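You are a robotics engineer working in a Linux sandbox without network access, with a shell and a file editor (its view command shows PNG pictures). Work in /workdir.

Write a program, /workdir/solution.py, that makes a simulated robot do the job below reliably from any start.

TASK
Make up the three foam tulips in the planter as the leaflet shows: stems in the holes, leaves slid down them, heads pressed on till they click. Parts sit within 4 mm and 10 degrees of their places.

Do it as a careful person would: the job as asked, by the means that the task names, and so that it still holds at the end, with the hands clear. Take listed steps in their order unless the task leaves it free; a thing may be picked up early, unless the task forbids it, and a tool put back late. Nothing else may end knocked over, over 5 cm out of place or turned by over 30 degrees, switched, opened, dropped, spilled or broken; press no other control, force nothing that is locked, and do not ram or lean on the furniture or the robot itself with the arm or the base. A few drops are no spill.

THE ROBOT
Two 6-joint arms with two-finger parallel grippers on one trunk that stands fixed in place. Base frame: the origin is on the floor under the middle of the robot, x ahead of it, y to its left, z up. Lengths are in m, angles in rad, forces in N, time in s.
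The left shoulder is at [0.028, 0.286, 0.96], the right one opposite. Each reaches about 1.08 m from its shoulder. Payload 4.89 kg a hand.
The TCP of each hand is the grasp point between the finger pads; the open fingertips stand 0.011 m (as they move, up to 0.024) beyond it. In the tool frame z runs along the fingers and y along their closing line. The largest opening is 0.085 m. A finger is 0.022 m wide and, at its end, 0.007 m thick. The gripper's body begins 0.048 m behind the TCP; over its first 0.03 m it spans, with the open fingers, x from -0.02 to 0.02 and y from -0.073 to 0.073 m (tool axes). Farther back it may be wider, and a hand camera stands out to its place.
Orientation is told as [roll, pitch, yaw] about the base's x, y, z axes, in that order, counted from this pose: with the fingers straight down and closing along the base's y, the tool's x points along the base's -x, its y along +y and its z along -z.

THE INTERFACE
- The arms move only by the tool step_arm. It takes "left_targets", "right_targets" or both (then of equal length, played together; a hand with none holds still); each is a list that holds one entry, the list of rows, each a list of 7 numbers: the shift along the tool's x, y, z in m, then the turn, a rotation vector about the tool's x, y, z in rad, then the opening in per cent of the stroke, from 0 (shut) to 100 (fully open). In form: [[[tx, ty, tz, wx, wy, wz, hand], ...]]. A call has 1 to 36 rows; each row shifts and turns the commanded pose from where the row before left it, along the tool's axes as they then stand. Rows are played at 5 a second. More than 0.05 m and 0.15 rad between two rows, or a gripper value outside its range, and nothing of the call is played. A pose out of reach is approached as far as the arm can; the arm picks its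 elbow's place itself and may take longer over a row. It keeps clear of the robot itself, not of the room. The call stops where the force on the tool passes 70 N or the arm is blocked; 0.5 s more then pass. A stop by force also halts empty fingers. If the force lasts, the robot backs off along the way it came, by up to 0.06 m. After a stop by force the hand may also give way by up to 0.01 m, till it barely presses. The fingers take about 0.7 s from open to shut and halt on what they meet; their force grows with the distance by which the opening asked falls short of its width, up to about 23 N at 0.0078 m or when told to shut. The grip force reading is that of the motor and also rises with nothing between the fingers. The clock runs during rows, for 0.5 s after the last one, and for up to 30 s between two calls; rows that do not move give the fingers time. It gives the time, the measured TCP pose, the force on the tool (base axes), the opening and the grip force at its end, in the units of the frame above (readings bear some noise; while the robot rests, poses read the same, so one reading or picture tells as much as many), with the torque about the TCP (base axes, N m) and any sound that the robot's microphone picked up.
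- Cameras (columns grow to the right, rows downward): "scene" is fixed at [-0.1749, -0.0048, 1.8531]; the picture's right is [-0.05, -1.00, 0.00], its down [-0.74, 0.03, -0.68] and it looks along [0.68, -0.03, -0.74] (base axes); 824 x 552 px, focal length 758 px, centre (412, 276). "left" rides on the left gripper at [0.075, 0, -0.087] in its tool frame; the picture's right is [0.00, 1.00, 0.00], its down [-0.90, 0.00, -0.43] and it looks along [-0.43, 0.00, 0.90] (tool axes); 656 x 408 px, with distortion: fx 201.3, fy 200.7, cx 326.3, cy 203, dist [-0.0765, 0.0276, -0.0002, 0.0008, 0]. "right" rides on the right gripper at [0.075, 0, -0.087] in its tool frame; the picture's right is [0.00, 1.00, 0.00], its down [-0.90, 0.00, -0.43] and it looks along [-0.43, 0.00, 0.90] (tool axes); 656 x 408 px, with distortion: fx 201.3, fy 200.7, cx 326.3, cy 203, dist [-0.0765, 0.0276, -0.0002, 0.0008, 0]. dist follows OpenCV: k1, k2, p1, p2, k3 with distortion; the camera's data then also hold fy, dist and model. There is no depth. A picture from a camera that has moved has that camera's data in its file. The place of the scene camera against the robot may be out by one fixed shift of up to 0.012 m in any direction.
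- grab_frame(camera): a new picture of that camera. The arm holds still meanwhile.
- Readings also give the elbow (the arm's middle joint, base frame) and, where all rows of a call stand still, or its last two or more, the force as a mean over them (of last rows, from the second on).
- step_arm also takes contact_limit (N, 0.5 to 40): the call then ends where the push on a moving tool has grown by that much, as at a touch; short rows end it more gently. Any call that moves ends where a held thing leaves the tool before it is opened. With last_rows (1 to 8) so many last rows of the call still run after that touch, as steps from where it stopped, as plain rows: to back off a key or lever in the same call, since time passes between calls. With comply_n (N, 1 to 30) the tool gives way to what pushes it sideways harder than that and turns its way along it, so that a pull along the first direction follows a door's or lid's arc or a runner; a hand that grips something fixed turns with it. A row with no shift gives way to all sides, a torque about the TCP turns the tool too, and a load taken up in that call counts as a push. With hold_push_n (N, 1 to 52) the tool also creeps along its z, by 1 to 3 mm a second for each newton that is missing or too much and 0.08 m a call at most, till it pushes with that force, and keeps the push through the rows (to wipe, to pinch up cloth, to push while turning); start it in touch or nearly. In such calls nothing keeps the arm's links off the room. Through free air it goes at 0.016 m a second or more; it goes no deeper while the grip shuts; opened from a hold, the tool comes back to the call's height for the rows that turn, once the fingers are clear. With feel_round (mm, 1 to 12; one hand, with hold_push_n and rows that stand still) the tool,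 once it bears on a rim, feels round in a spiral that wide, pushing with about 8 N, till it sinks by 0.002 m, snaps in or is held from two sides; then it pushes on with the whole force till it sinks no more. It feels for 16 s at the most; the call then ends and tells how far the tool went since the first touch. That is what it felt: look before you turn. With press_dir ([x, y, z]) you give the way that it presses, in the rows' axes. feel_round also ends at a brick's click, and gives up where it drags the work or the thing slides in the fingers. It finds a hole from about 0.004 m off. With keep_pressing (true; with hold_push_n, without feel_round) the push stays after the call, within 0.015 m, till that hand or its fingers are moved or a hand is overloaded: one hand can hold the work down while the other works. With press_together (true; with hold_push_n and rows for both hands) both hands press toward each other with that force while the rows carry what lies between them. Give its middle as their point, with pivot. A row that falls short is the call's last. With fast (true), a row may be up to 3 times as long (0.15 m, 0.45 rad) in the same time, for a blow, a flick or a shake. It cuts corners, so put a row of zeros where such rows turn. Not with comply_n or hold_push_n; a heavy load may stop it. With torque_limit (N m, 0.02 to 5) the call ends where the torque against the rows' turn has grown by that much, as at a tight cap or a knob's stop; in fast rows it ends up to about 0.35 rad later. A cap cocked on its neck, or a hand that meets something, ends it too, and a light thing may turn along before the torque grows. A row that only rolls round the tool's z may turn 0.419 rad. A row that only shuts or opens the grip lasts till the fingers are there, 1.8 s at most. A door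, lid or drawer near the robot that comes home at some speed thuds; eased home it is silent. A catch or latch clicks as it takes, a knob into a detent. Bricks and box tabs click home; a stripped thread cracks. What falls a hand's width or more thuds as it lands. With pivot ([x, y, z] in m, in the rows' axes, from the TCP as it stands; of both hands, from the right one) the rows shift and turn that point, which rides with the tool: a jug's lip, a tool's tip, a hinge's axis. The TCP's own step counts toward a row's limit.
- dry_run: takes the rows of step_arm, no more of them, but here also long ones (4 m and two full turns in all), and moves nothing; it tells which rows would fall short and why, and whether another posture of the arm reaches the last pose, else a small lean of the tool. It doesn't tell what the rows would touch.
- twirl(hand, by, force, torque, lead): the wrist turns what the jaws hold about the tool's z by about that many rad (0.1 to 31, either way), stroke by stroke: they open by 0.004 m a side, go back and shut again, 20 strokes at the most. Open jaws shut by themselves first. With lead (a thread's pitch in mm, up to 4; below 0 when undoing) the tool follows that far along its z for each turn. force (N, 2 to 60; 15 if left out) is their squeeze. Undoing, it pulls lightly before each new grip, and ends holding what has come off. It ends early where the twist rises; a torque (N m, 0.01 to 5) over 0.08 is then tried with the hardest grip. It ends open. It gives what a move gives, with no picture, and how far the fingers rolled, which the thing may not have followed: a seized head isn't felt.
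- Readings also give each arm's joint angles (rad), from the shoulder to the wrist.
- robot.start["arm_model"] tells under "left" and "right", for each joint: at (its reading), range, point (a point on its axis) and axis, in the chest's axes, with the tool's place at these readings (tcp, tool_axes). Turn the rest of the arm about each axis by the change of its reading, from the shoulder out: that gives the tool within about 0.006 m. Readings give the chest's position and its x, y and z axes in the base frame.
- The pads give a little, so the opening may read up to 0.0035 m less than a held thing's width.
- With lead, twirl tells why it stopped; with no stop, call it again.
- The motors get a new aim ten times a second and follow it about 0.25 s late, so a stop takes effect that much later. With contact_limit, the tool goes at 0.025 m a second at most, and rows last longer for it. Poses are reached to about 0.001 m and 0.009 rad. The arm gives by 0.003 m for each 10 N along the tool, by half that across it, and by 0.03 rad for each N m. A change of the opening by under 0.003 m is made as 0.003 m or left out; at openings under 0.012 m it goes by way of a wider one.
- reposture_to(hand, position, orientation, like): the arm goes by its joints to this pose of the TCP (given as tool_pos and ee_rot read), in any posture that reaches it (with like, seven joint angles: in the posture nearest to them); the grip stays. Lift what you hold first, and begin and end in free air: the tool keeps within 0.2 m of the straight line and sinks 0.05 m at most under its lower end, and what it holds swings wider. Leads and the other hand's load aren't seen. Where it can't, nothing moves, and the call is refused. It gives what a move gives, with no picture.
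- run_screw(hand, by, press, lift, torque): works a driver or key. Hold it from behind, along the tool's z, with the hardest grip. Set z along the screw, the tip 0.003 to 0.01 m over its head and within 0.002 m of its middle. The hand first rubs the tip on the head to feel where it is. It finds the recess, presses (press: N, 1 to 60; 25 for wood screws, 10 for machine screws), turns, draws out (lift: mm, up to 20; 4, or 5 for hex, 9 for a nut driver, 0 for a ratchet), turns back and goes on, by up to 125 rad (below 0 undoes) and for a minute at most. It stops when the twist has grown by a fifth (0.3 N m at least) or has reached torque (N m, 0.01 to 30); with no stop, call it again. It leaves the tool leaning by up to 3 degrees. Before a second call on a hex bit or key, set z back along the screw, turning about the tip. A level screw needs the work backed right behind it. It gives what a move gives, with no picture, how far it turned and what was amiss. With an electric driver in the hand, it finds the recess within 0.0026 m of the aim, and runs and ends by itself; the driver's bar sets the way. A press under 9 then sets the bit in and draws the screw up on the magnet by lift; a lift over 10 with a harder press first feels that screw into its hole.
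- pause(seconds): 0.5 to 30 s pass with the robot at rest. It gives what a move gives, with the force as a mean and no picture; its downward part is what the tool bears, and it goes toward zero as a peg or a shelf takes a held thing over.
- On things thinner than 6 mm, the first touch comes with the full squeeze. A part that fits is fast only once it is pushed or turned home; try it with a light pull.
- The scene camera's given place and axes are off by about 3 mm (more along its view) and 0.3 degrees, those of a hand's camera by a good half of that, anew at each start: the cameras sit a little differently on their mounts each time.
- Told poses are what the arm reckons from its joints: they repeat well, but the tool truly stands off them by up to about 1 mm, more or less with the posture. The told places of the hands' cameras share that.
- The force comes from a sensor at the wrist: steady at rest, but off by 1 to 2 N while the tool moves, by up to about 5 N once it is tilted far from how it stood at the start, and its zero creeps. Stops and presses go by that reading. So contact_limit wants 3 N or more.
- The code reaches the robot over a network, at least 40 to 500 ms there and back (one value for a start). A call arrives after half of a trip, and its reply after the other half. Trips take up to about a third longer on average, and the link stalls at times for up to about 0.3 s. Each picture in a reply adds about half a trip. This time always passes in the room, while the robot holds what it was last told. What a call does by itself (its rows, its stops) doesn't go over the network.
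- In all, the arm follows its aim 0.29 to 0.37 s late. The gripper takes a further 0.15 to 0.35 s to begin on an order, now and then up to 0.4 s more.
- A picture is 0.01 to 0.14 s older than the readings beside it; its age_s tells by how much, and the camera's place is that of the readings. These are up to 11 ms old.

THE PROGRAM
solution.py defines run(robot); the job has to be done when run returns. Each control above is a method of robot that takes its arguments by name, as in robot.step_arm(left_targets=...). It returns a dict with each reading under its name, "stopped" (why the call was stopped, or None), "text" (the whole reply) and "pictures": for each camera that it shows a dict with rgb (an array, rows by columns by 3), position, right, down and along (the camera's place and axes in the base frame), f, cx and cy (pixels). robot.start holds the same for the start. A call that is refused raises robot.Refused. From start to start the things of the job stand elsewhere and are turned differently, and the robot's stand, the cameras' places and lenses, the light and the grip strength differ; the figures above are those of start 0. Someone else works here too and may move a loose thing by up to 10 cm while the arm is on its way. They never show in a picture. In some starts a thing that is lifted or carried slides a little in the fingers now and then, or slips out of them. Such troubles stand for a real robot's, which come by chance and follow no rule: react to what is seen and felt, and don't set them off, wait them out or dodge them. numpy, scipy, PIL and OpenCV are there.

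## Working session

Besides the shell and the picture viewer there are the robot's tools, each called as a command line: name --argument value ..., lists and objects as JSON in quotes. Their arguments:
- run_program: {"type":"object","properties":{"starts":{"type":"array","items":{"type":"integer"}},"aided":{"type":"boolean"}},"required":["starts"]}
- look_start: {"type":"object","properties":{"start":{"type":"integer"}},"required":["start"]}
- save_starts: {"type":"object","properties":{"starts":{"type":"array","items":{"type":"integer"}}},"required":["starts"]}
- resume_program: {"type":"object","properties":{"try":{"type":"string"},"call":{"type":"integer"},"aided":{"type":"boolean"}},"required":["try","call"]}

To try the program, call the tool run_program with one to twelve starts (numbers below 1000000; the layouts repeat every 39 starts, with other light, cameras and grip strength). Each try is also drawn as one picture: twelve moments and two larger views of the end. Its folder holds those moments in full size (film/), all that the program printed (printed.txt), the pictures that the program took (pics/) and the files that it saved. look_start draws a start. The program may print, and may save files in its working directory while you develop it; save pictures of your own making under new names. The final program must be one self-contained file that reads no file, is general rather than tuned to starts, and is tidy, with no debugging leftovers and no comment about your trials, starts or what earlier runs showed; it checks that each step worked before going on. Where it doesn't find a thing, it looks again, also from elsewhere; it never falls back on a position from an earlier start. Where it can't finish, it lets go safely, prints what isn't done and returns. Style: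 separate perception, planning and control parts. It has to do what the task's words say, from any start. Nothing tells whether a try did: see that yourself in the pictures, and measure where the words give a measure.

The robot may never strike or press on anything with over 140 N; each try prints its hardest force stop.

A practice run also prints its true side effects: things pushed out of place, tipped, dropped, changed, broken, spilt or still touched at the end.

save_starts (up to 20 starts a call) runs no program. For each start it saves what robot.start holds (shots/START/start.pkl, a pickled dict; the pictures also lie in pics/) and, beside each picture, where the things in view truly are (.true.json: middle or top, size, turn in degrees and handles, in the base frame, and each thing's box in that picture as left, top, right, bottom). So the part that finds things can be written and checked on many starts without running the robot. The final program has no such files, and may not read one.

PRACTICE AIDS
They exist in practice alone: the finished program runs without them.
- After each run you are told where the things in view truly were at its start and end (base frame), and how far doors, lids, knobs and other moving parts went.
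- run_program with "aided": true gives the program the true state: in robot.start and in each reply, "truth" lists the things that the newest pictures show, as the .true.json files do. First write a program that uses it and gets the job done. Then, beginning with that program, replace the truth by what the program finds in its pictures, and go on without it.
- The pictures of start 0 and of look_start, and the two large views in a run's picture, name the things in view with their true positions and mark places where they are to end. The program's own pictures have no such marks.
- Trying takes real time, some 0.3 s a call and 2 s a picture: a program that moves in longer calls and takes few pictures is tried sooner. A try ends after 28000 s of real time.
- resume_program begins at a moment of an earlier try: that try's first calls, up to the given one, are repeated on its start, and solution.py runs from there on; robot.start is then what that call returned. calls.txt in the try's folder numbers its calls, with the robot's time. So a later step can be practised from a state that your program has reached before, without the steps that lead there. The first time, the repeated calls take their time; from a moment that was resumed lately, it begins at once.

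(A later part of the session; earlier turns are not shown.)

```bash
cd /workdir; cat src/5_control.py; cat dev/shim.py; cat dev/ed.py
```

```text
# =============================================================================
# Control
# =============================================================================

TOUCH = 3.5    # N


class Setback(Exception):
    """Something did not go as planned."""


class Arm:
    """One arm with its gripper and its camera."""

    def __init__(self, robot, side):
        self.robot, self.side = robot, side
        self.model, self.camera = ArmModel(robot.start, side), Camera()
        self.opening, self.load = STROKE, None
        self.calibrated = False
        self.clicks = 0
        self.read(robot.start)

    def read(self, reply):
        turn = Rotation.from_euler('xyz', reply[f'{self.side}_ee_rot']).as_rotvec()
        self.tool = pose(reply[f'{self.side}_tool_pos'], turn) @ DOWN
        self.joints = np.array(reply[f'{self.side}_joint angles'])[self.model.used]
        self.gap = reply[f'{self.side}_finger_gap']
        self.clicks += any(word in str(reply.get('heard')) for word in ('snap', 'click'))

    @property
    def held(self):
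        """The load, in the base frame."""
        return Thing(self.load.name, self.load.shape, self.tool @ self.load.place)

    def command(self, poses, openings, **options):
        """Leads the tool through poses, one a row. Returns why it was stopped, or None."""
        steps = inv(np.concatenate([[self.tool], poses[:-1]])) @ poses
        rows = np.column_stack([origin(steps), turn_of(steps), np.broadcast_to(100 * openings / STROKE, len(steps))])
        try:
            reply = self.robot.step_arm(**{f'{self.side}_targets': [rows.tolist()]}, **options)
        except self.robot.Refused as refusal:
            raise Setback(f'a move was refused: {refusal}') from refusal
        self.read(reply)
        log_move(self, poses[-1], reply, len(poses), options) #DEBUG
        return reply['stopped']

    def play(self, poses, **options):
        """Moves through any number of poses. Returns whether a touch, if asked for, stopped it."""
        for begin in range(0, len(poses), 36):
            stopped = self.command(poses[begin:begin + 36], self.opening, **options)
            if stopped and not (options and 'force' in stopped):
                raise Setback(f'a move was {stopped.split(";")[0]}')
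            if stopped:
                return True
        return False

    def follow(self, legs, step=45 * MM):
        """Moves through free air along legs of poses, slowing at the corners."""
        rows, here = [], self.tool
        for leg in legs:
            rows.append(paced(np.concatenate([[here], leg]), step, 0.135, eased=True))
            here = leg[-1]
        for path in (np.concatenate([*rows, [here]]), None):
            self.play(between(self.tool, here, 3) if path is None else path)
            miss = norm(origin(self.tool) - origin(here))
            if miss < 4 * MM:
                return
            if miss > 25 * MM:
                break
        raise Setback(f'the {self.side} arm fell short of its goal')

    def move(self, goal):
        self.follow([goal[None]], 25 * MM)

    def line_up(self, goal, tip=0 * Z):
        """Makes small moves till the point `tip` of the tool frame is just where `goal` has it."""
        for _ in range(3):
            if norm((apply(self.tool, tip[None]) - apply(goal, tip[None]))[0] * (1, 1, 0.5)) > 0.6 * MM:
                self.move(goal)

    def feel(self, goal, limit=TOUCH, step=2 * MM):
        """Moves slowly toward a pose till the push has grown by `limit`. Returns whether it was stopped."""
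        return self.play(paced(np.array([self.tool, goal]), step, 0.03), contact_limit=limit)

    def grip(self, opening, gently=False):
        """Sets the fingers, if need be in small steps so that they do not knock a light thing over."""
        if opening != self.opening:
            count = max(int(abs(opening - self.opening) / (4 * MM)), 1) if gently else 1
            openings = np.append(np.linspace(self.opening, opening, count + 1)[1:], opening)
            self.opening = opening
            if self.command(np.array([self.tool] * len(openings)), openings):
                self.command(np.array([self.tool] * 2), opening)

    def release(self, opening):
        """Lets go and draws the fingers back."""
        self.load = None
        self.grip(opening)
        self.move(self.tool @ rise(-60 * MM))

    def take_picture(self):
        return self.robot.grab_frame(camera=self.side)['pictures'][self.side]

    def view(self, picture, *loads):
        return View(picture, self.camera, [Thing('hand', gripper(self.gap), self.tool), *loads])




# ---- development only -------------------------------------------------------
import pickle, time, traceback
REC = dict(pics=[], truth=[]); LOG = []; STATE = dict(truth=[], calls=0, clock=0, last={})
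TRUE = {'stem': ('tulip stem', .07), 'leaf': ('tulip leaf sleeve', .0375), 'planter': ('tulip planter', .029), 'rack': ('stem rack', .016),
        'leaflet': ('leaflet', None), 'board': ('board', .013), **{h: ('tulip head', .03) for h in HEADS}}


def fmt(x):
    if isinstance(x, Thing):
        name, h = TRUE[x.name]; m = x.middle if h is None else origin(x.place @ rise(h))
        T = [t for t in STATE['truth'] if name in t['name']]
        if not T: return '<%s %s t%d y%d>' % (x.name, fmt(m * 1e3), tilt(x.place) / DEG, heading(x.place) / DEG)
        t = min(T, key=lambda t: norm(np.subtract(t['centre'], m)))
        y = ' y%.1f' % wrap(heading(x.place) / DEG - t['yaw'], 360 if x.name == 'planter' else 180) if x.name in ('leaf', 'planter', 'leaflet') and t['tilt'] < 20 else ''
        return '<%s e%s t%.1f/%.1f%s>' % (x.name, fmt((m - t['centre']) * 1e3), tilt(x.place) / DEG, t['tilt'], y)
    if isinstance(x, np.ndarray): return '[' + ' '.join('%.1f' % v for v in x.ravel()) + ']'
    if isinstance(x, (float, np.floating)): return '%.2f' % x
    return str(x)


def log(*a): LOG.append('%3d p%-2d %s' % (STATE['calls'], len(REC['pics']) - 1, ' '.join(map(fmt, a))))


def log_move(arm, goal, reply, n, options):
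    log('    mv', n, options.get('contact_limit', ''), 'e', (origin(arm.tool) - origin(goal)) / MM, norm(turn_of(inv(goal) @ arm.tool)) / DEG, 'F', np.array(reply[arm.side + '_wrist_force']),
        'gap', arm.gap / MM, reply[arm.side + '_grip_force'], 't', reply['clock'], (reply['stopped'] or '')[:75], reply.get('heard') or '')


def log_presence(view, bench):
    log('  pres', *['%s:%s' % (t.name[:2], fmt(p)) for t in bench.things([bench.leaflet]) for p in [presence(view, t, bench.things([t]))] if p is not None])


def log_held(job, view, part, quality, share):
    REC['pics'][-1].update(prior=job.arm.load.place.copy(), held=part.place.copy(), name=part.name)
    log('  held', quality, share, job.arm.gap / MM, part, 'd', (origin(part.place) - origin(job.arm.held.place)) / MM)


def log_end(job):
    b = job.bench
    if b and not STATE.get('ended'):
        STATE['ended'] = 1
        for (n, h), p in b.fitted.items(): log('END', n, h, Thing(n, p.shape, b.seat(n, h)), b.error(p, h)[0] / MM, b.error(p, h)[1] / DEG, (n, h) in job.clicked)


FAULTS = dict(slide=0, drop=0, moved=0)
RNG = np.random.default_rng(int(time.time() * 1e6) % 2 ** 32)
_pick, _track = Job.pick, Job.track


def pick(job, grasp):
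    STATE['slide'] = 0; STATE['drop'] = -1
    if RNG.random() < FAULTS['slide']:
        s = STATE['slide'] = RNG.uniform(5, 21) * MM; grasp.tool = rise(s) @ grasp.tool; log('FAULT slide', s / MM)
        if is_lying(grasp.part.place): grasp.tool = rise(-s) @ grasp.tool; STATE['slide'] = 0
    elif RNG.random() < FAULTS['drop']:
        STATE['drop'] = RNG.choice([0, 0, 0, 1]); log('FAULT drop', STATE['drop'])
    elif RNG.random() < FAULTS['moved']:
        a = RNG.uniform(0, 6.28); d = pose(RNG.uniform(.015, .1) * np.array([np.cos(a), np.sin(a), 0])); log('FAULT moved', origin(d) / MM)
        grasp.tool = d @ grasp.tool; grasp.part.place = d @ grasp.part.place
    _pick(job, grasp)


def track(job, view):
    arm = job.arm
    if STATE.get('slide'): arm.load.place = inv(arm.tool) @ rise(STATE['slide']) @ arm.tool @ arm.load.place; REC['pics'][-1]['slide'] = STATE['slide']; STATE['slide'] = 0
    _track(job, view)
    STATE['drop'] = STATE.get('drop', -1) - 1
    if STATE['drop'] == -1:
        o = arm.opening; arm.grip(opening_for(arm.load.width)); arm.grip(o)


Job.pick, Job.track = pick, track


class Tap:
    def __init__(s, robot):
        s.r = robot; s.start = robot.start; s.Refused = robot.Refused; s.job = None; s.note(robot.start)
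        REC['start'] = {k: v for k, v in robot.start.items() if k != 'pictures'}

    def note(s, r):
        for c, p in (r.get('pictures') or {}).items():
            p = dict(p); p['png'] = cv2.imencode('.png', p.pop('rgb'))[1]; p.update(side=c, truth=r.get('truth'), call=STATE['calls'])
            j = s.job
            if j:
                for a in j.arms:
                    if a.side == c: p.update(tool=a.tool, gap=a.gap, seat=a.camera.seat, cast=a.camera.cast)
                if j.bench: p['things'] = [(t.name, t.place.copy()) for t in [j.bench.table] + j.bench.things()]; p['fitted'] = list(j.bench.fitted)
                if j.arm and j.arm.load: p['load'] = (j.arm.load.name, j.arm.load.place.copy(), j.arm.load.width)
            REC['pics'].append(p)
        if r.get('truth') and r.get('pictures'):
            new = r['truth']; old = [t for t in STATE['truth'] if not any(u['name'] == t['name'] and norm(np.subtract(u['centre'], t['centre'])) < .012 for u in new)]
            STATE['truth'] = new + (old if not (s.job and s.job.bench and s.job.bench.surveyed) else [])

    def __getattr__(s, name):
        def call(**kw):
            STATE['calls'] += 1; r = getattr(s.r, name)(**kw); s.note(r); return r
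        return call


def run(robot):
    tap = Tap(robot); t0 = time.time()
    try:
        tap.job = Job(tap); tap.job.run()
    except BaseException as e:
        log('EXC', traceback.format_exc()); print('EXC', repr(e)[:200])
    finally:
        log('real', time.time() - t0, 'cpu', time.process_time())
        open('log.txt', 'w').write('\n'.join(LOG) + '\n'); pickle.dump(REC, open('rec.pkl', 'wb'))
def sub(f,*pairs):
    import glob
    f=glob.glob('/workdir/src/%s_*.py'%f)[0] if isinstance(f,int) else f; s=open(f).read()
    for a,b in zip(pairs[::2],pairs[1::2]):
        assert s.count(a)==1,(s.count(a),a); s=s.replace(a,b)
    open(f,'w').write(s)
def cut(f,a,b,new):
    import glob
    f=glob.glob('/workdir/src/%s_*.py'%f)[0] if isinstance(f,int) else f; s=open(f).read()
    i=s.index(a); j=s.index(b,i+1) if b else len(s); open(f,'w').write(s[:i]+new+s[j:])
```

```bash
cd /workdir; cat src/6_job.py | head -330
```

```text
# =============================================================================
# The job
# =============================================================================

CRAMPED = 9                 # the cost of a plan from which on it is better to make room first
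ATTEMPTS = 8
LEAF_TOLERANCE = 5 * DEG
HEAD_TOLERANCE = 2.9 * MM
PRESSES = (26, 33, 40)      # N


class Job:
    def __init__(self, robot):
        self.robot = robot
        self.arms = [Arm(robot, side) for side in ('left', 'right')]
        self.scene = Camera()
        self.bench = self.arm = self.planner = None
        self.pending = None     # the step whose part was last brought to the planter
        self.clicked = set()
        self.scans = 0

    # --- Getting about ---------------------------------------------------------------------------

    def use(self, arm):
        """Makes `arm` the working one and parks the other."""
        other, = (each for each in self.arms if each is not arm)
        self.arm, self.planner = other, Planner(other, arm, self.bench)
        self.travel(other.model.tools(other.model.parked[None])[0], other.model.parked)
        self.arm, self.planner = arm, Planner(arm, other, self.bench)

    def travel(self, goal, joints=None):
        legs = self.planner.route(goal, joints)
        if legs is None:
            raise Setback('there is no free way')
        self.arm.follow(legs)

    def look(self):
        """A view from the working hand, whose load is checked in it."""
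        arm, picture = self.arm, self.arm.take_picture()
        if arm.load is None:
            return arm.view(picture)
        self.track(arm.view(picture))
        return arm.view(picture, arm.held)

    def look_at(self, target, distance, toward, facing=None):
        """A list with one view of the target, or with none if the hand cannot get there."""
        for goal in self.planner.viewpoints(target, distance, toward, facing):
            legs = self.planner.route(goal)
            if legs:
                self.arm.follow(legs)
                return [self.look()]
        return []

    def look_at_planter(self, directions, height=0, distance=0.21):
        planter = self.bench.planter.place
        return [view for toward in directions
                for view in self.look_at(origin(hole_pose(planter, 1)) + height * Z, distance, planter[:3, :3] @ toward)]

    # --- Finding things --------------------------------------------------------------------------

    def find_bench(self):
        """Finds the planter, the table and the leaflet, raising the hands for new pictures if need be."""
        pictures = self.robot.start['pictures']
        for _ in range(4):
            views = [View(pictures['scene'], self.scene)] + [arm.view(pictures[arm.side]) for arm in self.arms]
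            planter, score = find_planter(views, (0.6, 0), 1.0)
            if score > 0.45:
                break
            for arm in self.arms:
                arm.move(pose([-0.03, 0.08 if arm.side == 'left' else -0.08, 0.06]) @ arm.tool)
            pictures = {name: self.robot.grab_frame(camera=name)['pictures'][name] for name in pictures}
        else:
            raise Setback('the planter is not to be seen')
        learn_cast(views, origin(planter), 0.2)
        table, _ = find_table(views, planter)
        if planter[:3, 1] @ table[:3, 1] < 0:
            planter = planter @ spin(np.pi)
        self.bench = Bench(table, find_leaflet(views, table), planter)
        log('bench', score, self.bench.planter, self.bench.leaflet) #DEBUG
        middle = origin(planter) + 0.1 * table[:3, 0]
        self.use(min(self.arms, key=lambda arm: norm(arm.model.points[0] - middle)))

    def scan(self):
        """Views all along the table, each time from another side."""
        table, slant = self.bench.table.place, (0, 0.35, -0.35)[self.scans % 3]
        self.scans += 1
        return [view for along in (0.33, 0.155, -0.02, -0.195, -0.37)
                for view in self.look_at(origin(table @ pose([along + slant / 10, -0.05, 0])), 0.39,
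                                         table[:3, :3] @ (slant, 0.35, -1), heading(table) + np.pi / 2)]

    def locate_planter(self, views):
        """Finds the planter anew if it is not where it was, and measures it. Returns close views of it."""
        bench = self.bench
        planter, quality = fit_planter(views, bench.planter.place, bench.fitted.values())
        if quality < 0.5:
            planter, _ = find_planter(views, origin(bench.planter.place), 0.3, [bench.leaflet])
            if planter[:3, 0] @ bench.planter.place[:3, 0] < 0:
                planter = planter @ spin(np.pi)
            bench.move_planter(planter)
            planter, quality = fit_planter(views, planter, bench.fitted.values())
        log('planter q', quality) #DEBUG
        if quality < 0.35:
            raise Setback('the planter is not to be seen')
        bench.move_planter(planter)
        close = self.look_at_planter([(0.45, 0, -1), (0, 0.8, -1), (0, 0.2, -1), (-0.45, 0, -1)])
        if not self.arm.calibrated:
            learn_cast(views + close, origin(planter), 0.2)
            marks = hole_marks(views + close, planter, [bench.leaflet, *bench.fitted.values()])
            if len(marks) < 6:
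                raise Setback('the holes are not to be seen')
            bench.move_planter(calibrate(views + close, planter, marks))
            self.arm.calibrated = True
            log('planter', len(close), len(marks), origin(self.arm.camera.seat) / MM, turn_of(self.arm.camera.seat) / DEG) #DEBUG
        else:
            self.check_planter(close)
        log('planter', bench.planter) #DEBUG
        return close

    def check_planter(self, views):
        """Makes sure that the planter is where it was, and follows it if it has been nudged."""
        bench = self.bench
        if all(presence(view, bench.planter, []) is None for view in views):
            return
        planter, quality = fit_planter(views, bench.planter.place, bench.fitted.values())
        change = inv(bench.planter.place) @ planter
        log('  planter', quality, origin(change) / MM, heading(change) / DEG) #DEBUG
        bench.planter_lost = quality < 0.4
        if bench.planter_lost:
            raise Setback('the planter is no longer where it was')
        if norm(origin(change)) > 1.5 * MM or abs(heading(change)) > 1.2 * DEG:
            bench.move_planter(planter)

    def face_planter(self, views):
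        """Settles which side of the planter is its front, by the print on it."""
        bench = self.bench
        for toward in (None, (0, -0.9, -1), (0.5, 1, -1), (-0.5, 1, -1)):
            views = views + self.look_at_planter([toward] if toward else [])
            for turn in (0, np.pi):
                side = bench.planter.place @ spin(turn)
                printed = print_on_side(views, side, [bench.leaflet])
                if printed is not None:
                    log('print', turn, printed) #DEBUG
                    bench.move_planter(side if printed > 0.02 else side @ spin(np.pi))
                    return
        raise Setback("the planter's sides are not to be seen")

    def survey(self):
        """Finds where everything is."""
        arm, bench = self.arm, self.bench
        if arm.load is None:
            arm.grip(STROKE)
        views = self.scan()
        if not bench.surveyed:
            bench.leaflet.place = find_leaflet(views, bench.table.place)
        close = self.locate_planter(views)
        if not bench.surveyed:
            self.face_planter(views + close)
        if self.pending and arm.load is None:
            self.confirm(close)
        views += close
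        bench.holders, bench.loose = [], []
        bench.holders = find_holders(views, bench.table.place, bench.things())
        for name in ('yellow', 'pink', 'white', 'leaf', 'stem'):
            count = len(bench.wanted(name)) - bool(arm.load and arm.load.name == name)
            bench.loose += find_parts(name, views, bench.things(), bench.table, bench.on_table, count)
        bench.surveyed = True
        log('stock', *bench.holders, *bench.loose) #DEBUG

    def measure(self, views, step):
        """Measures the part of a step in the planter. Returns it, or None if it does not show there."""
        bench, (name, hole) = self.bench, step
        known = bench.fitted.get(step)
        part, others = Thing(name, PARTS[name], known.place if known else bench.seat(*step)), bench.things([known])
        part.place, quality = fit_planted(views, part, hole_pose(bench.planter.place, hole), others)
        shares = [share for view in views for share in [presence(view, part, others)] if share is not None]
        log('  measure', step, quality, np.array(shares), part, 'off', bench.error(part, hole)[0] / MM, bench.error(part, hole)[1] / DEG) #DEBUG
        return part if quality > 0.35 and np.mean(shares or [1]) > 0.5 else None

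    def confirm(self, views):
        """Counts the pending step as done if its part shows in its place."""
        part = self.measure(views, self.pending)
        if part:
            self.bench.fitted[self.pending], self.pending = part, None
        return part is not None

    # --- Picking up and setting down -------------------------------------------------------------

    def pick(self, grasp):
        arm, bench, part = self.arm, self.bench, grasp.part
        log('PICK', part, grasp.cost, 'slant', tilt(grasp.load.place @ DOWN) / DEG, 'w', grasp.width / MM) #DEBUG
        arm.grip(opening_for(grasp.width))
        self.travel(grasp.standoff)
        view, others, former = self.look(), bench.things([part]), part.place
        part.place, quality = fit_loose(view, part, others)
        share = presence(view, part, others)
        log('  refit', quality, share, part) #DEBUG
        if quality < 0.35 or (share is not None and share < 0.35):
            raise Setback(f'the {part.name} part is no longer where it was')
        tool = part.place @ inv(former) @ grasp.tool
        arm.move(tool @ rise(-STANDOFF))
        if arm.feel(tool, 5, 5 * MM) and norm(origin(arm.tool) - origin(tool)) > 3 * MM:
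            arm.move(tool @ rise(-STANDOFF))
            raise Setback(f'something is in the way of the {part.name} part')
        arm.line_up(tool)
        arm.grip(squeeze_for(part.name, grasp.width), gently=part.name != 'stem')
        arm.load = Load(part.name, part.shape, inv(arm.tool) @ part.place, grasp.width)
        arm.load.place[1, 3] = (inv(tool) @ part.place)[1, 3]
        bench.loose.remove(part)
        arm.feel(rise(30 * MM) @ tool, 8, 3 * MM)
        arm.move(rise(75 * MM) @ tool)
        self.look()

    def track(self, view):
        """Measures how the load sits in the fingers. Where the picture leaves doubt, the fingers feel for it."""
        arm, load, part = self.arm, self.arm.load, self.arm.held
        part.place, quality = fit_held(view, part)
        share = presence(view, part, [])
        log_held(self, view, part, quality, share) #DEBUG
        load.place = inv(arm.tool) @ part.place
        load.sure = quality > (0.55 if load.name == 'leaf' else 0.3)
        if arm.gap < 2 * MM or not load.sure or (share is not None and share < 0.6):
            arm.grip(0)
            if arm.gap < 2 * MM:
                arm.load = None
                raise Setback(f'the {load.name} part is not in the hand')
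            arm.grip(min(squeeze_for(load.name, load.width), arm.gap - 2 * MM))

    def set_down(self):
        """Puts the load on a free part of the table, if possible where it can be taken up well."""
        arm, load, planner = self.arm, self.arm.load, self.planner
        places = planner.resting_places(load)
        handy = (place for place in places[:6] if planner.plan(Thing(load.name, load.shape, place))[0] < CRAMPED)
        for place in itertools.chain(handy, places):
            tool = place @ inv(load.place)
            legs = planner.route(rise(50 * MM) @ tool)
            if legs:
                arm.follow(legs)
                arm.feel(rise(-1 * MM) @ tool, step=3 * MM)
                part = arm.held
                log('SET DOWN', part, origin(part.place)[2] - origin(place)[2]) #DEBUG
                self.bench.loose.append(part)
                self.pending = None
                arm.release(opening_for(load.width))
                return
        raise Setback(f'there is nowhere to put the {load.name} part')

    def make_room(self, parts, limit):
        """Carries one of these cramped parts to a free place, or else a part near them. Returns whether it did."""
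        def distance(part):
            return min(norm(part.middle - cramped.middle) for cramped in parts)

        near = sorted((part for part in self.bench.loose if part not in parts and distance(part) < 0.12), key=distance)
        for group in (parts, *([part] for part in near)):
            grasps = [grasp for part in group if part.name != 'stem' or is_lying(part.place)
                      for grasp in self.planner.grasps(part) + self.planner.holds(part) if grasp.cost < limit]
            for grasp in sorted(grasps, key=lambda grasp: grasp.cost)[:8]:
                if self.planner.route(grasp.standoff):
                    self.pick(grasp)
                    self.set_down()
                    return True
        return False

    # --- Fitting ---------------------------------------------------------------------------------

    def find_socket(self, views, hole):
        """Measures where the load is to enter."""
        bench, name = self.bench, self.arm.load.name
        self.check_planter(views[-1:])
        if name == 'stem':
            mouth = hole_pose(bench.planter.place, hole)
            spot = find_hole(views[-1], mouth, bench.fitted.values())
            log('  hole', None if spot is None else (spot - origin(mouth)) / MM) #DEBUG
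            return mouth if spot is None else at(spot + 2 * MM * Z, mouth)
        stem = bench.fitted['stem', hole]
        place, quality = fit_planted(views, stem, hole_pose(bench.planter.place, hole), bench.things([stem]))
        stem.place = place if quality > 0.25 else stem.place
        log('  stem', quality, stem) #DEBUG
        return bench.socket(name, hole)[0]

    def enter(self, hole, turn):
        """Lines the load up over its socket and feels it in. Returns whether it went in."""
        arm, load = self.arm, self.arm.load
        socket, depth = self.bench.socket(load.name, hole)

        def over(height):
            return socket @ rise(height) @ spin(turn) @ inv(load.place)

        def reached():
            return (origin(socket) - origin(arm.held.place))[2]

        self.travel(over(HOVER + 35 * MM))
        high = self.look()
        socket = self.find_socket([high], hole)
        for aside in np.array([0, 0, 0, 2.5, -2.5, 5, -5]) * MM:
            arm.feel(over(HOVER), 6, 5 * MM)
            low = self.look()
            if not load.sure:
                return False
            socket, sight = self.find_socket([high, low], hole), origin(arm.held.place) - origin(low.place)
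            socket = pose(aside * sight * (1, 1, 0) / norm(sight[:2])) @ socket
            if not arm.feel(over(6 * MM), step=4 * MM):
                arm.line_up(over(6 * MM), origin(load.place))
                arm.feel(over(-11 * MM))
            log('  ENTER', aside / MM, reached() / MM) #DEBUG
            if reached() > 7 * MM:
                if load.name == 'stem':
                    arm.feel(over(-depth + 6 * MM), 6, 4 * MM)
                    arm.feel(over(-depth - 5 * MM))
                    log('  HOME', reached() / MM) #DEBUG
                    return True
                socket = at(origin(self.bench.seat('stem', hole) @ rise(STEM_LENGTH)), socket)
                arm.feel(over(-depth), 5)
                log('  HOME', reached() / MM) #DEBUG
                if reached() > 0.65 * depth:
                    return True
            elif reached() < -3 * MM:
                # An early touch means that the load has slid down in the fingers.
                load.place = inv(arm.tool) @ rise(reached()) @ arm.held.place
            arm.feel(rise((HOVER + reached()).clip(5 * MM)) @ arm.tool, 15, 4 * MM)
        return False

    def fit_load(self):
        """Brings the load to its place, or sets it down to be taken afresh."""
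        arm, load = self.arm, self.arm.load
        _, hole, turn = self.planner.placing(load)
        if hole is not None and load.sure:
            self.pending = (load.name, hole)
            if self.enter(hole, turn):
                arm.release(load.release)
                if not self.confirm([self.look()]):
```

```bash
cd /workdir; cat src/6_job.py | tail -n +331
```

```text
                    raise Setback(f'the {load.name} part does not show in its place')
                return
            if load.name == 'stem':
                raise Setback('the stem did not go in')
        self.set_down()
        self.survey()

    def fetch(self, name):
        """Picks up a part of this kind, or makes it easier to pick up."""
        parts = [part for part in self.bench.loose if part.name == name]
        if not parts:
            raise Setback(f'no {name} part is to be seen')
        cost, grasp = min(map(self.planner.plan, parts), key=first)
        if cost < CRAMPED or not self.make_room(parts, cost - 3):
            if np.isfinite(cost):
                self.pick(grasp)
                return
            self.use(self.planner.other)
        self.survey()

    def fit_all(self, name):
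        for _ in range(3 * ATTEMPTS):
            if self.arm.load:
                self.fit_load()
            elif self.bench.wanted(name):
                self.fetch(name)
            else:
                return
        raise Setback(f'the {name} parts cannot be brought to their places')

    # --- Finishing -------------------------------------------------------------------------------

    def inspect(self, names):
        """Measures the fitted parts of these kinds from above. Returns the steps whose parts did not show."""
        bench = self.bench
        views = self.look_at_planter([(0, 0.45, -1), (0.35, 0, -1), (-0.35, 0, -1)], 0.08, 0.2)
        self.check_planter(views)
        found = {step: self.measure(views, step) for step in bench.fitted if step[0] in names}
        bench.fitted.update({step: part for step, part in found.items() if part})
        return [step for step, part in found.items() if part is None]

    def turn_leaves(self):
        """Turns the leaves on their stems till they stand as the leaflet shows."""
        arm, bench = self.arm, self.bench
        for _ in range(4):
            self.inspect(['leaf'])
            pinches = []
            for hole in range(3):
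                leaf = bench.fitted['leaf', hole]
                error = bench.error(leaf, hole)[1]
                if abs(error) > LEAF_TOLERANCE:
                    pinches.append(self.planner.pinch(leaf, np.clip(-error, -20 * DEG, 20 * DEG)))
            pinches = [tool for tool in pinches if tool is not None]
            if not pinches:
                return
            for tool in pinches:
                log('PINCH', tilt(tool @ DOWN) / DEG) #DEBUG
                arm.grip(PINCH_OPENING)
                self.travel(tool @ rise(-50 * MM))
                if not arm.feel(tool, step=4 * MM):
                    arm.line_up(tool)
                    arm.grip(PINCH_GAP)
                arm.release(PINCH_OPENING)

    def press(self, step, force=None):
        """Sets the shut fingertips on a head, draws it over the middle of its hole and, if asked, presses it on."""
        arm, bench, head = self.arm, self.bench, self.bench.fitted[step]
        tool = self.planner.thumb(head)
        if tool is None:
            raise Setback(f'the {head.name} head cannot be reached')
        arm.grip(0)
        self.travel(rise(50 * MM) @ tool)
        view = self.look()
        self.check_planter([view])
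        head.place = (self.measure([view], step) or head).place
        top, proper = [origin(place @ rise(HEAD_HEIGHT)) for place in (head.place, bench.seat(*step))]
        tool = at(top + fingertip(0) * Z, tool)
        arm.feel(rise(8 * MM) @ tool, step=4 * MM)
        arm.line_up(at([*top[:2], origin(arm.tool)[2]], tool))
        if arm.feel(rise(-6 * MM) @ tool, step=1 * MM):
            log('  TOUCH', (origin(arm.tool) - origin(tool)) / MM, 'drag', (proper - top) / MM) #DEBUG
            # A leaning stem falls back the way it came unless it is drawn a little past the middle.
            aim = proper + 0.2 * (proper - top)
            arm.feel(at([*aim[:2], origin(arm.tool)[2] - 1 * MM], tool), 12, 1 * MM)
            clicks = arm.clicks
            if force:
                arm.feel(rise(-30 * MM) @ arm.tool, force, 1 * MM)
                log('  PRESS', force, (origin(arm.tool) - origin(tool)) / MM, arm.clicks - clicks) #DEBUG
            if arm.clicks > clicks:
                self.clicked.add(step)
        arm.feel(rise(12 * MM) @ arm.tool, 40, 2 * MM)
        arm.move(rise(35 * MM) @ arm.tool)

    def press_head(self, step):
        for force in PRESSES:
            if step not in self.clicked:
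                self.press(step, force)

    def centre_heads(self):
        """Sets upright any tulip that leans in its hole."""
        for remaining in range(3, -1, -1):
            self.unseen = self.inspect(['leaf', *HEADS])
            leaning = [step for step, part in self.bench.fitted.items()
                       if step[0] in HEADS and self.bench.error(part, step[1])[0] > HEAD_TOLERANCE]
            if not leaning or not remaining:
                return
            for step in leaning:
                self.press(step)

    # --- The whole -------------------------------------------------------------------------------

    def persist(self, stage, *arguments):
        """Carries out a stage; after each setback it takes stock and goes on from what it finds."""
        for attempt in range(ATTEMPTS):
            try:
                if attempt or not self.bench.surveyed:
                    self.recover()
                return stage(*arguments)
            except Setback as setback:
                print(f'Setback: {setback}')
                log('SETBACK', setback) #DEBUG
        raise Setback('too many setbacks')

    def recover(self):
        arm = self.arm
        if arm.load:
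            arm.feel(rise(40 * MM) @ arm.tool, 15, 5 * MM)
            self.look()
        if arm.load is None or self.bench.planter_lost:
            self.survey()

    def work(self):
        self.find_bench()
        self.persist(self.fit_all, 'stem')
        self.persist(self.fit_all, 'leaf')
        self.persist(self.turn_leaves)
        for step in STEPS[-3:]:
            self.persist(self.fit_all, step[0])
            self.persist(self.press_head, step)
        self.persist(self.centre_heads)

    def withdraw(self):
        if self.arm.load:
            self.set_down()
        self.arm.grip(STROKE)
        self.travel(self.arm.model.tools(self.arm.model.parked[None])[0], self.arm.model.parked)

    def run(self):
        for stage in (self.work, self.withdraw):
            try:
                stage()
            except Setback as setback:
                print(f'Stopping: {setback}')
                log('STOP', setback) #DEBUG
            log_end(self) #DEBUG


def run(robot):
    Job(robot).run()
```

```bash
cd /workdir; for s in 39 14; do echo == $s; grep -E 'FAULT|SETBACK|held|PICK|SET DOWN|ENTER|HOME|STOP|PINCH|END' runs/013_start$s/log.txt | cut -c1-150 | head -120; done
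```

```text
== 39
 19 p11 PICK <stem e[0.8 -0.9 -0.8] t1.2/1.0> 0.03 slant 0.00 w 6.00
 28 p13   held 0.39 0.93 5.60 <stem e[0.8 -0.5 -1.1] t1.4/1.0> d [0.4 0.7 0.0]
 30 p14   held 0.56 0.87 5.60 <stem e[0.7 -0.5 0.3] t0.5/1.0> d [-1.0 -0.3 0.0]
 32 p15   held 0.56 1.00 5.60 <stem e[0.8 -0.3 0.3] t0.4/0.0> d [-0.9 0.0 0.0]
 36 p15   ENTER 0.00 10.85
 38 p15   HOME 48.25
 41 p16 FAULT slide 13.28
 41 p16 PICK <stem e[1.5 -1.0 -0.7] t0.9/1.0> 0.96 slant 15.00 w 6.00
 52 p18   held 0.55 0.93 6.00 <stem e[1.3 -2.3 12.5] t0.8/2.0> d [2.2 -0.5 -0.0]
 54 p19   held 0.57 0.93 5.60 <stem e[0.9 -3.2 12.3] t1.6/1.0> d [-0.7 -3.0 0.0]
 56 p20   held 0.70 0.97 5.60 <stem e[0.9 -3.5 12.7] t0.4/2.0> d [-0.5 -0.6 0.0]
 57 p20   ENTER 0.00 -12.38
 60 p21   held 0.62 0.94 5.60 <stem e[0.9 -3.1 -0.3] t0.1/2.0> d [0.3 0.7 0.0]
 62 p21   ENTER 0.00 1.21
 65 p22   held 0.65 0.94 5.60 <stem e[0.5 -1.4 -0.1] t1.6/2.0> d [0.2 3.7 0.1]
 70 p22   ENTER 0.00 10.36
 72 p22   HOME 47.68
 75 p23 PICK <stem e[1.3 -1.0 -0.7] t0.8/2.0> 1.66 slant 30.00 w 6.00
 85 p25   held 0.64 0.97 6.00 <stem e[0.2 -0.7 -0.4] t1.1/1.0> d [2.8 1.0 -0.0]
 87 p26   held 0.66 1.00 5.60 <stem e[0.8 -0.2 0.2] t0.7/1.0> d [0.1 0.9 0.0]
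 89 p27   held 0.64 1.00 5.60 <stem e[1.0 -0.9 0.2] t0.4/1.0> d [-0.4 -0.9 0.0]
 94 p27   ENTER 0.00 10.33
 96 p27   HOME 27.55
 99 p28 FAULT slide 5.96
 99 p28 PICK <leaf e[0.9 -0.8 -0.2] t0.5/0.0 y-0.5> 0.24 slant 0.00 w 19.00
108 p30   held 0.84 1.00 18.40 <leaf e[1.2 -1.7 0.7] t0.5/0.0 y0.7> d [0.6 -1.0 -4.5]
110 p31   held 0.78 1.00 18.40 <leaf e[-0.6 -1.4 1.7] t0.6/0.0 y1.4> d [2.0 -1.6 0.9]
112 p32   held 0.84 1.00 18.40 <leaf e[-0.1 -0.7 1.2] t0.3/1.0 y1.8> d [0.2 -0.0 0.1]
114 p32   ENTER 0.00 11.12
115 p32   HOME 27.94
118 p33 PICK <leaf e[1.5 -1.2 -0.3] t0.1/0.0 y0.5> 3.10 slant 0.06 w 62.20
127 p35   held 0.79 1.00 63.60 <leaf e[1.1 -1.0 -0.6] t1.2/1.0 y0.2> d [0.3 0.2 0.2]
129 p35 SET DOWN <leaf e[127.9 -266.0 -55.9] t0.1/0.0 y86.0> -0.00
150 p44 FAULT slide 8.81
150 p44 PICK <leaf e[1.0 -0.7 -0.5] t0.6/0.0 y-0.6> 1.11 slant 15.00 w 19.00
161 p46   held 0.85 1.00 18.40 <leaf e[0.7 -0.6 -0.7] t0.8/1.0 y-1.2> d [0.3 -0.1 -8.1]
162 p46     mv 23  e [144.8 -278.2 -21.4] 78.52 F [-1.0 0.1 0.5] gap 8.80 0.10 t 360.90 stopped in row 8 (right hand): the held thing left the tool; t
162 p46 SETBACK a move was stopped in row 8 (right hand): the held thing left the tool
164 p47   held 0.04 0.00 12.80 <leaf e[113.7 -238.0 171.0] t2.4/0.0 y78.1> d [-0.0 0.1 0.1]
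165 p47 SETBACK the leaf part is not in the hand
184 p56 PICK <leaf e[1.2 -1.0 -0.6] t0.1/0.0 y0.3> 4.90 slant 30.00 w 19.00
194 p58   held 0.87 1.00 18.80 <leaf e[-0.5 1.5 0.2] t4.4/0.0 y-3.5> d [1.2 -0.6 1.8]
196 p59   held 0.88 1.00 18.80 <leaf e[-1.9 -1.8 0.2] t1.2/4.0 y-3.6> d [0.2 -1.4 -0.3]
198 p60   held 0.87 1.00 18.80 <leaf e[-1.6 -2.2 0.1] t0.5/5.0 y-3.3> d [-0.2 -0.2 -0.3]
202 p60   ENTER 0.00 11.40
203 p60   HOME 26.08
206 p61 SETBACK no leaf part is to be seen
225 p70 SETBACK no leaf part is to be seen
243 p79 SETBACK no leaf part is to be seen
261 p88 SETBACK no leaf part is to be seen
279 p97 SETBACK no leaf part is to be seen
297 p106 SETBACK no leaf part is to be seen
297 p106 STOP too many setbacks
297 p106 END stem 0 <stem e[1.1 -1.4 0.0] t0.0/1.0> 0.54 -0.00 False
297 p106 END stem 2 <stem e[0.8 -1.5 0.0] t0.0/0.0> 0.12 -0.00 False
297 p106 END stem 1 <stem e[1.0 -0.9 0.0] t0.0/0.0> 0.53 -0.00 False
297 p106 END leaf 1 <leaf e[1.0 0.1 0.5] t0.0/0.0 y-0.4> 0.63 0.89 False
297 p106 END leaf 0 <leaf e[0.1 -2.4 0.5] t0.0/0.0 y-5.4> 1.81 3.99 False
== 14
 19 p11 FAULT slide 9.29
 19 p11 PICK <stem e[0.6 1.6 -0.9] t0.8/1.0> 0.06 slant 0.00 w 6.00
 28 p13   held 0.41 1.00 5.90 <stem e[0.2 1.0 8.8] t1.1/1.0> d [1.2 1.4 0.0]
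 30 p14   held 0.50 0.92 5.90 <stem e[0.2 1.0 7.9] t0.2/1.0> d [0.4 -0.5 0.0]
 32 p15   held 0.54 0.96 5.90 <stem e[1.0 0.9 8.6] t0.5/1.0> d [0.8 -0.0 0.0]
 35 p15   ENTER 0.00 10.77
 37 p15   HOME 39.37
 40 p16 FAULT slide 20.42
 40 p16 PICK <stem e[-0.4 -0.9 -0.9] t1.1/2.0> 0.08 slant 0.00 w 6.00
 48 p18   held 0.54 1.00 5.90 <stem e[-0.7 1.6 25.9] t1.2/1.0> d [0.8 1.5 0.0]
 50 p19   held 0.47 0.92 5.90 <stem e[-1.1 2.8 25.8] t0.2/2.0> d [-0.3 0.1 0.0]
 52 p20   held 0.53 0.89 5.90 <stem e[-1.1 2.0 26.1] t0.2/2.0> d [-0.2 -0.1 0.0]
 55 p20   ENTER 0.00 10.99
 57 p20   HOME 21.79
 60 p21 PICK <stem e[-0.0 -1.3 -0.5] t1.2/0.0> 0.07 slant 0.00 w 6.00
 71 p23   held 0.53 0.96 5.90 <stem e[0.5 1.4 -0.3] t0.4/0.0> d [1.2 0.7 0.0]
 73 p24   held 0.58 0.96 5.90 <stem e[0.4 1.0 -0.8] t0.4/1.0> d [0.5 -0.3 0.0]
 75 p25   held 0.49 0.96 5.90 <stem e[0.1 0.8 -0.2] t0.5/1.0> d [0.1 0.3 0.0]
 80 p25   ENTER 0.00 12.17
 82 p25   HOME 28.46
 85 p26 FAULT slide 5.10
 85 p26 PICK <leaf e[0.2 0.9 -0.1] t0.3/0.0 y-0.2> 0.28 slant 0.00 w 19.00
 96 p28   held 0.83 1.00 15.90 <leaf e[0.5 -0.1 0.1] t0.4/1.0 y2.1> d [1.0 -0.7 -4.4]
 98 p29   held 0.74 1.00 15.90 <leaf e[-0.7 2.2 0.6] t0.2/0.0 y-0.2> d [-0.7 2.4 -0.0]
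100 p30   held 0.80 1.00 15.90 <leaf e[-0.8 1.5 0.0] t0.1/1.0 y1.5> d [-0.1 -0.2 -0.1]
102 p30   ENTER 0.00 11.82
103 p30   HOME 27.24
106 p31 PICK <leaf e[0.8 0.7 -0.5] t0.5/0.0 y-0.2> 0.89 slant 0.00 w 19.00
114 p33   held 0.71 0.93 15.90 <leaf e[-2.0 1.5 -6.9] t7.8/10.0 y-1.6> d [-5.6 -1.0 -18.7]
116 p34   held 0.68 1.00 15.90 <leaf e[0.7 2.5 -6.9] t1.1/4.0 y-0.2> d [-0.3 2.4 0.0]
118 p35   held 0.69 1.00 15.90 <leaf e[1.2 2.2 -6.7] t0.8/3.0 y-0.3> d [-0.1 0.5 -0.0]
120 p35   ENTER 0.00 10.75
121 p35   HOME 28.29
124 p36 PICK <leaf e[0.7 0.8 -0.6] t87.6/87.0> 4.07 slant 50.00 w 19.00
132 p38   held 0.86 0.96 21.60 <leaf e[-0.4 0.3 0.1] t86.1/87.0> d [0.6 0.8 -0.0]
134 p39   held 0.63 0.83 21.60 <leaf e[0.0 0.6 -0.7] t0.4/1.0 y-1.2> d [-0.1 -0.2 -0.6]
136 p40   held 0.51 0.83 21.60 <leaf e[0.2 -0.2 0.2] t0.2/1.0 y-0.8> d [-0.0 -0.1 -0.2]
140 p40 SET DOWN <leaf e[-134.4 312.6 -56.0] t0.0/0.0 y-81.0> -0.00
161 p49 FAULT slide 16.23
161 p49 PICK <leaf e[0.6 0.4 -0.1] t0.4/0.0 y-0.1> 0.44 slant 0.00 w 19.00
170 p51   held 0.75 0.96 16.50 <leaf e[0.8 -0.6 -0.5] t1.3/1.0 y0.4> d [0.4 0.7 -15.8]
172 p52   held 0.65 1.00 16.50 <leaf e[-0.6 1.3 0.2] t0.6/2.0 y-1.4> d [-0.2 2.1 0.2]
174 p53   held 0.69 1.00 16.50 <leaf e[-1.5 1.3 -0.2] t0.9/2.0 y-2.3> d [-0.6 0.1 -0.2]
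176 p53   ENTER 0.00 10.87
177 p53   HOME 28.13
187 p57 PICK <pink e[0.3 1.5 -0.9] t1.3/0.0> 0.34 slant 0.00 w 34.50
196 p59   held 0.52 1.00 24.80 <pink e[-0.1 1.5 -1.1] t1.3/0.0> d [-0.1 0.7 0.2]
198 p60   held 0.47 1.00 24.80 <pink e[-0.6 1.8 -1.0] t0.2/1.0> d [-0.8 0.1 -0.3]
200 p61   held 0.54 1.00 33.50 <pink e[0.7 1.3 -1.7] t0.3/1.0> d [0.7 -0.8 -0.0]
203 p61   ENTER 0.00 11.43
204 p61   HOME 13.34
216 p63 PICK <white e[-0.0 1.5 -1.7] t0.5/0.0> 0.79 slant 15.00 w 34.50
226 p65   held 0.44 1.00 24.30 <white e[-0.3 1.6 -1.3] t0.3/0.0> d [-0.5 1.2 0.3]
228 p66   held 0.42 1.00 24.30 <white e[1.1 1.1 -1.6] t0.6/0.0> d [1.2 -0.6 0.3]
230 p67   held 0.58 1.00 33.50 <white e[0.1 2.2 -1.8] t0.4/1.0> d [-0.5 0.7 0.1]
233 p67   ENTER 0.00 11.11
234 p67   HOME 14.36
247 p69 PICK <yellow e[0.3 2.1 -0.4] t0.6/0.0> 0.06 slant 0.00 w 34.50
259 p71   held 0.29 1.00 25.10 <yellow e[0.6 1.4 -0.9] t1.1/1.0> d [-0.1 0.1 -0.0]
263 p71 SET DOWN <yellow e[-131.3 313.2 -136.0] t0.2/1.0> -0.00
284 p80 FAULT slide 10.76
284 p80 PICK <yellow e[0.1 2.3 -1.2] t1.2/0.0> 0.08 slant 0.00 w 34.50
294 p82   held 0.30 1.00 24.80 <yellow e[-1.1 2.1 -5.3] t1.3/1.0> d [-1.4 2.1 -14.8]
298 p82 SET DOWN <yellow e[-131.7 312.5 -136.2] t0.3/1.0> -0.00
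319 p91 PICK <yellow e[1.0 1.2 -1.3] t99.3/97.0> 3.37 slant 99.33 w 35.68
328 p93   held 0.50 1.00 25.10 <yellow e[1.5 1.3 -0.9] t98.7/98.0> d [1.8 0.4 0.1]
329 p93     mv 32  e [1.6 0.6 39.4] 0.42 F [0.2 -0.1 0.5] gap 21.90 0.10 t 701.50 stopped in row 30 (right hand): the held thing left the tool; the co
329 p93 SETBACK a move was stopped in row 30 (right hand): the held thing left the tool
331 p94   held 0.01 0.00 21.90 <yellow e[4.7 -5.9 130.3] t98.7/97.0> d [-0.3 -0.1 0.1]
332 p94 SETBACK the yellow part is not in the hand
351 p103 PICK <yellow e[0.8 1.5 -1.7] t98.9/97.0> 4.91 slant 70.00 w 34.50
359 p104     mv 4  e [-0.3 -0.5 0.5] 0.23 F [0.8 0.7 -1.4] gap 20.80 0.10 t 768.90 stopped in row 4 (right hand): the held thing left the tool; the co
359 p104 SETBACK a move was stopped in row 4 (right hand): the held thing left the tool
361 p105   held 0.00 0.21 20.80 <yellow e[-36.2 -39.2 112.6] t99.0/97.0> d [-0.1 0.1 -0.0]
362 p105 SETBACK the yellow part is not in the hand
381 p114 FAULT slide 8.78
381 p114 PICK <yellow e[-0.1 0.9 -0.8] t98.4/97.0> 4.56 slant 94.55 w 60.82
388 p115     mv 7  e [0.0 -0.4 -1.0] 0.11 F [1.0 -0.3 0.2] gap 50.00 9.00 t 836.80 stopped in row 7 (right hand): the held thing left the tool; the co
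392 p116   held 0.53 1.00 49.70 <yellow e[-1.4 2.0 0.2] t98.4/98.0> d [-1.1 2.0 0.4]
394 p116 SET DOWN <yellow e[-34.1 -47.9 -76.1] t98.4/98.0> -0.00
415 p125 FAULT slide 19.33
415 p125 PICK <yellow e[-0.6 0.0 -0.3] t97.6/97.0> 3.56 slant 70.00 w 34.50
424 p127   held 0.54 1.00 24.80 <yellow e[-1.2 1.1 -24.8] t97.7/97.0> d [-0.5 1.7 -24.2]
426 p128   held 0.55 1.00 24.80 <yellow e[15.5 18.2 3.9] t0.1/0.0> d [-1.1 1.1 -0.4]
428 p129   held 0.55 1.00 24.80 <yellow e[14.8 18.1 3.6] t0.2/0.0> d [-0.3 0.2 0.1]
431 p129   ENTER 0.00 10.89
432 p129   HOME 14.73
435 p130 SETBACK the yellow part does not show in its place
454 p139 PICK <yellow e[0.5 1.3 -1.0] t97.7/97.0> 3.14 slant 97.72 w 60.55
463 p141   held 0.55 1.00 49.70 <yellow e[1.2 2.3 -1.8] t97.3/97.0> d [0.7 2.6 -0.2]
465 p141 SET DOWN <yellow e[-7.8 354.0 -75.5] t97.2/97.0> -0.00
486 p150 PICK <yellow e[0.3 1.8 -1.4] t98.5/97.0> 3.10 slant 98.52 w 60.58
492 p151     mv 7  e [-0.2 -0.1 -0.1] 0.51 F [0.3 0.4 1.1] gap 49.10 8.00 t 1071.60 stopped in row 7 (right hand): the held thing left the tool; the c
496 p152   held 0.59 0.96 48.10 <yellow e[0.3 2.7 -1.4] t98.1/97.0> d [0.2 2.6 -0.4]
498 p152 SET DOWN <yellow e[-238.3 -98.9 -75.5] t98.2/97.0> -0.00
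519 p161 PICK <yellow e[1.1 0.4 -1.4] t95.3/97.0> 3.28 slant 60.00 w 34.50
520 p161 SETBACK there is no free way
539 p170 PICK <yellow e[0.7 0.7 -1.9] t99.4/97.0> 3.29 slant 60.00 w 34.50
540 p170 SETBACK there is no free way
559 p179 FAULT slide 17.42
559 p179 PICK <yellow e[0.8 1.2 -2.9] t99.4/97.0> 3.28 slant 60.00 w 34.50
560 p179 SETBACK there is no free way
560 p179 STOP too many setbacks
560 p179 END stem 0 <stem e[0.5 2.0 -0.0] t0.0/1.0> 0.42 -0.00 False
560 p179 END stem 2 <stem e[-0.4 2.7 -0.0] t0.0/1.0> 0.61 -0.00 False
560 p179 END stem 1 <stem e[1.0 0.9 -0.0] t0.0/2.0> 1.39 -0.02 False
560 p179 END leaf 1 <leaf e[1.0 0.9 0.5] t0.0/0.0 y39.4> 1.55 -1.75 False
560 p179 END leaf 0 <leaf e[-0.5 1.0 0.5] t0.0/0.0 y-0.6> 1.44 0.98 False
560 p179 END leaf 2 <leaf e[-0.4 2.7 0.5] t0.0/0.0 y-0.6> 1.53 0.38 False
560 p179 END pink 0 <pink e[1.5 2.0 -0.0] t0.0/1.0> 1.28 -0.00 True
560 p179 END white 2 <white e[1.6 2.7 -0.0] t0.0/1.0> 1.26 0.00 True
```

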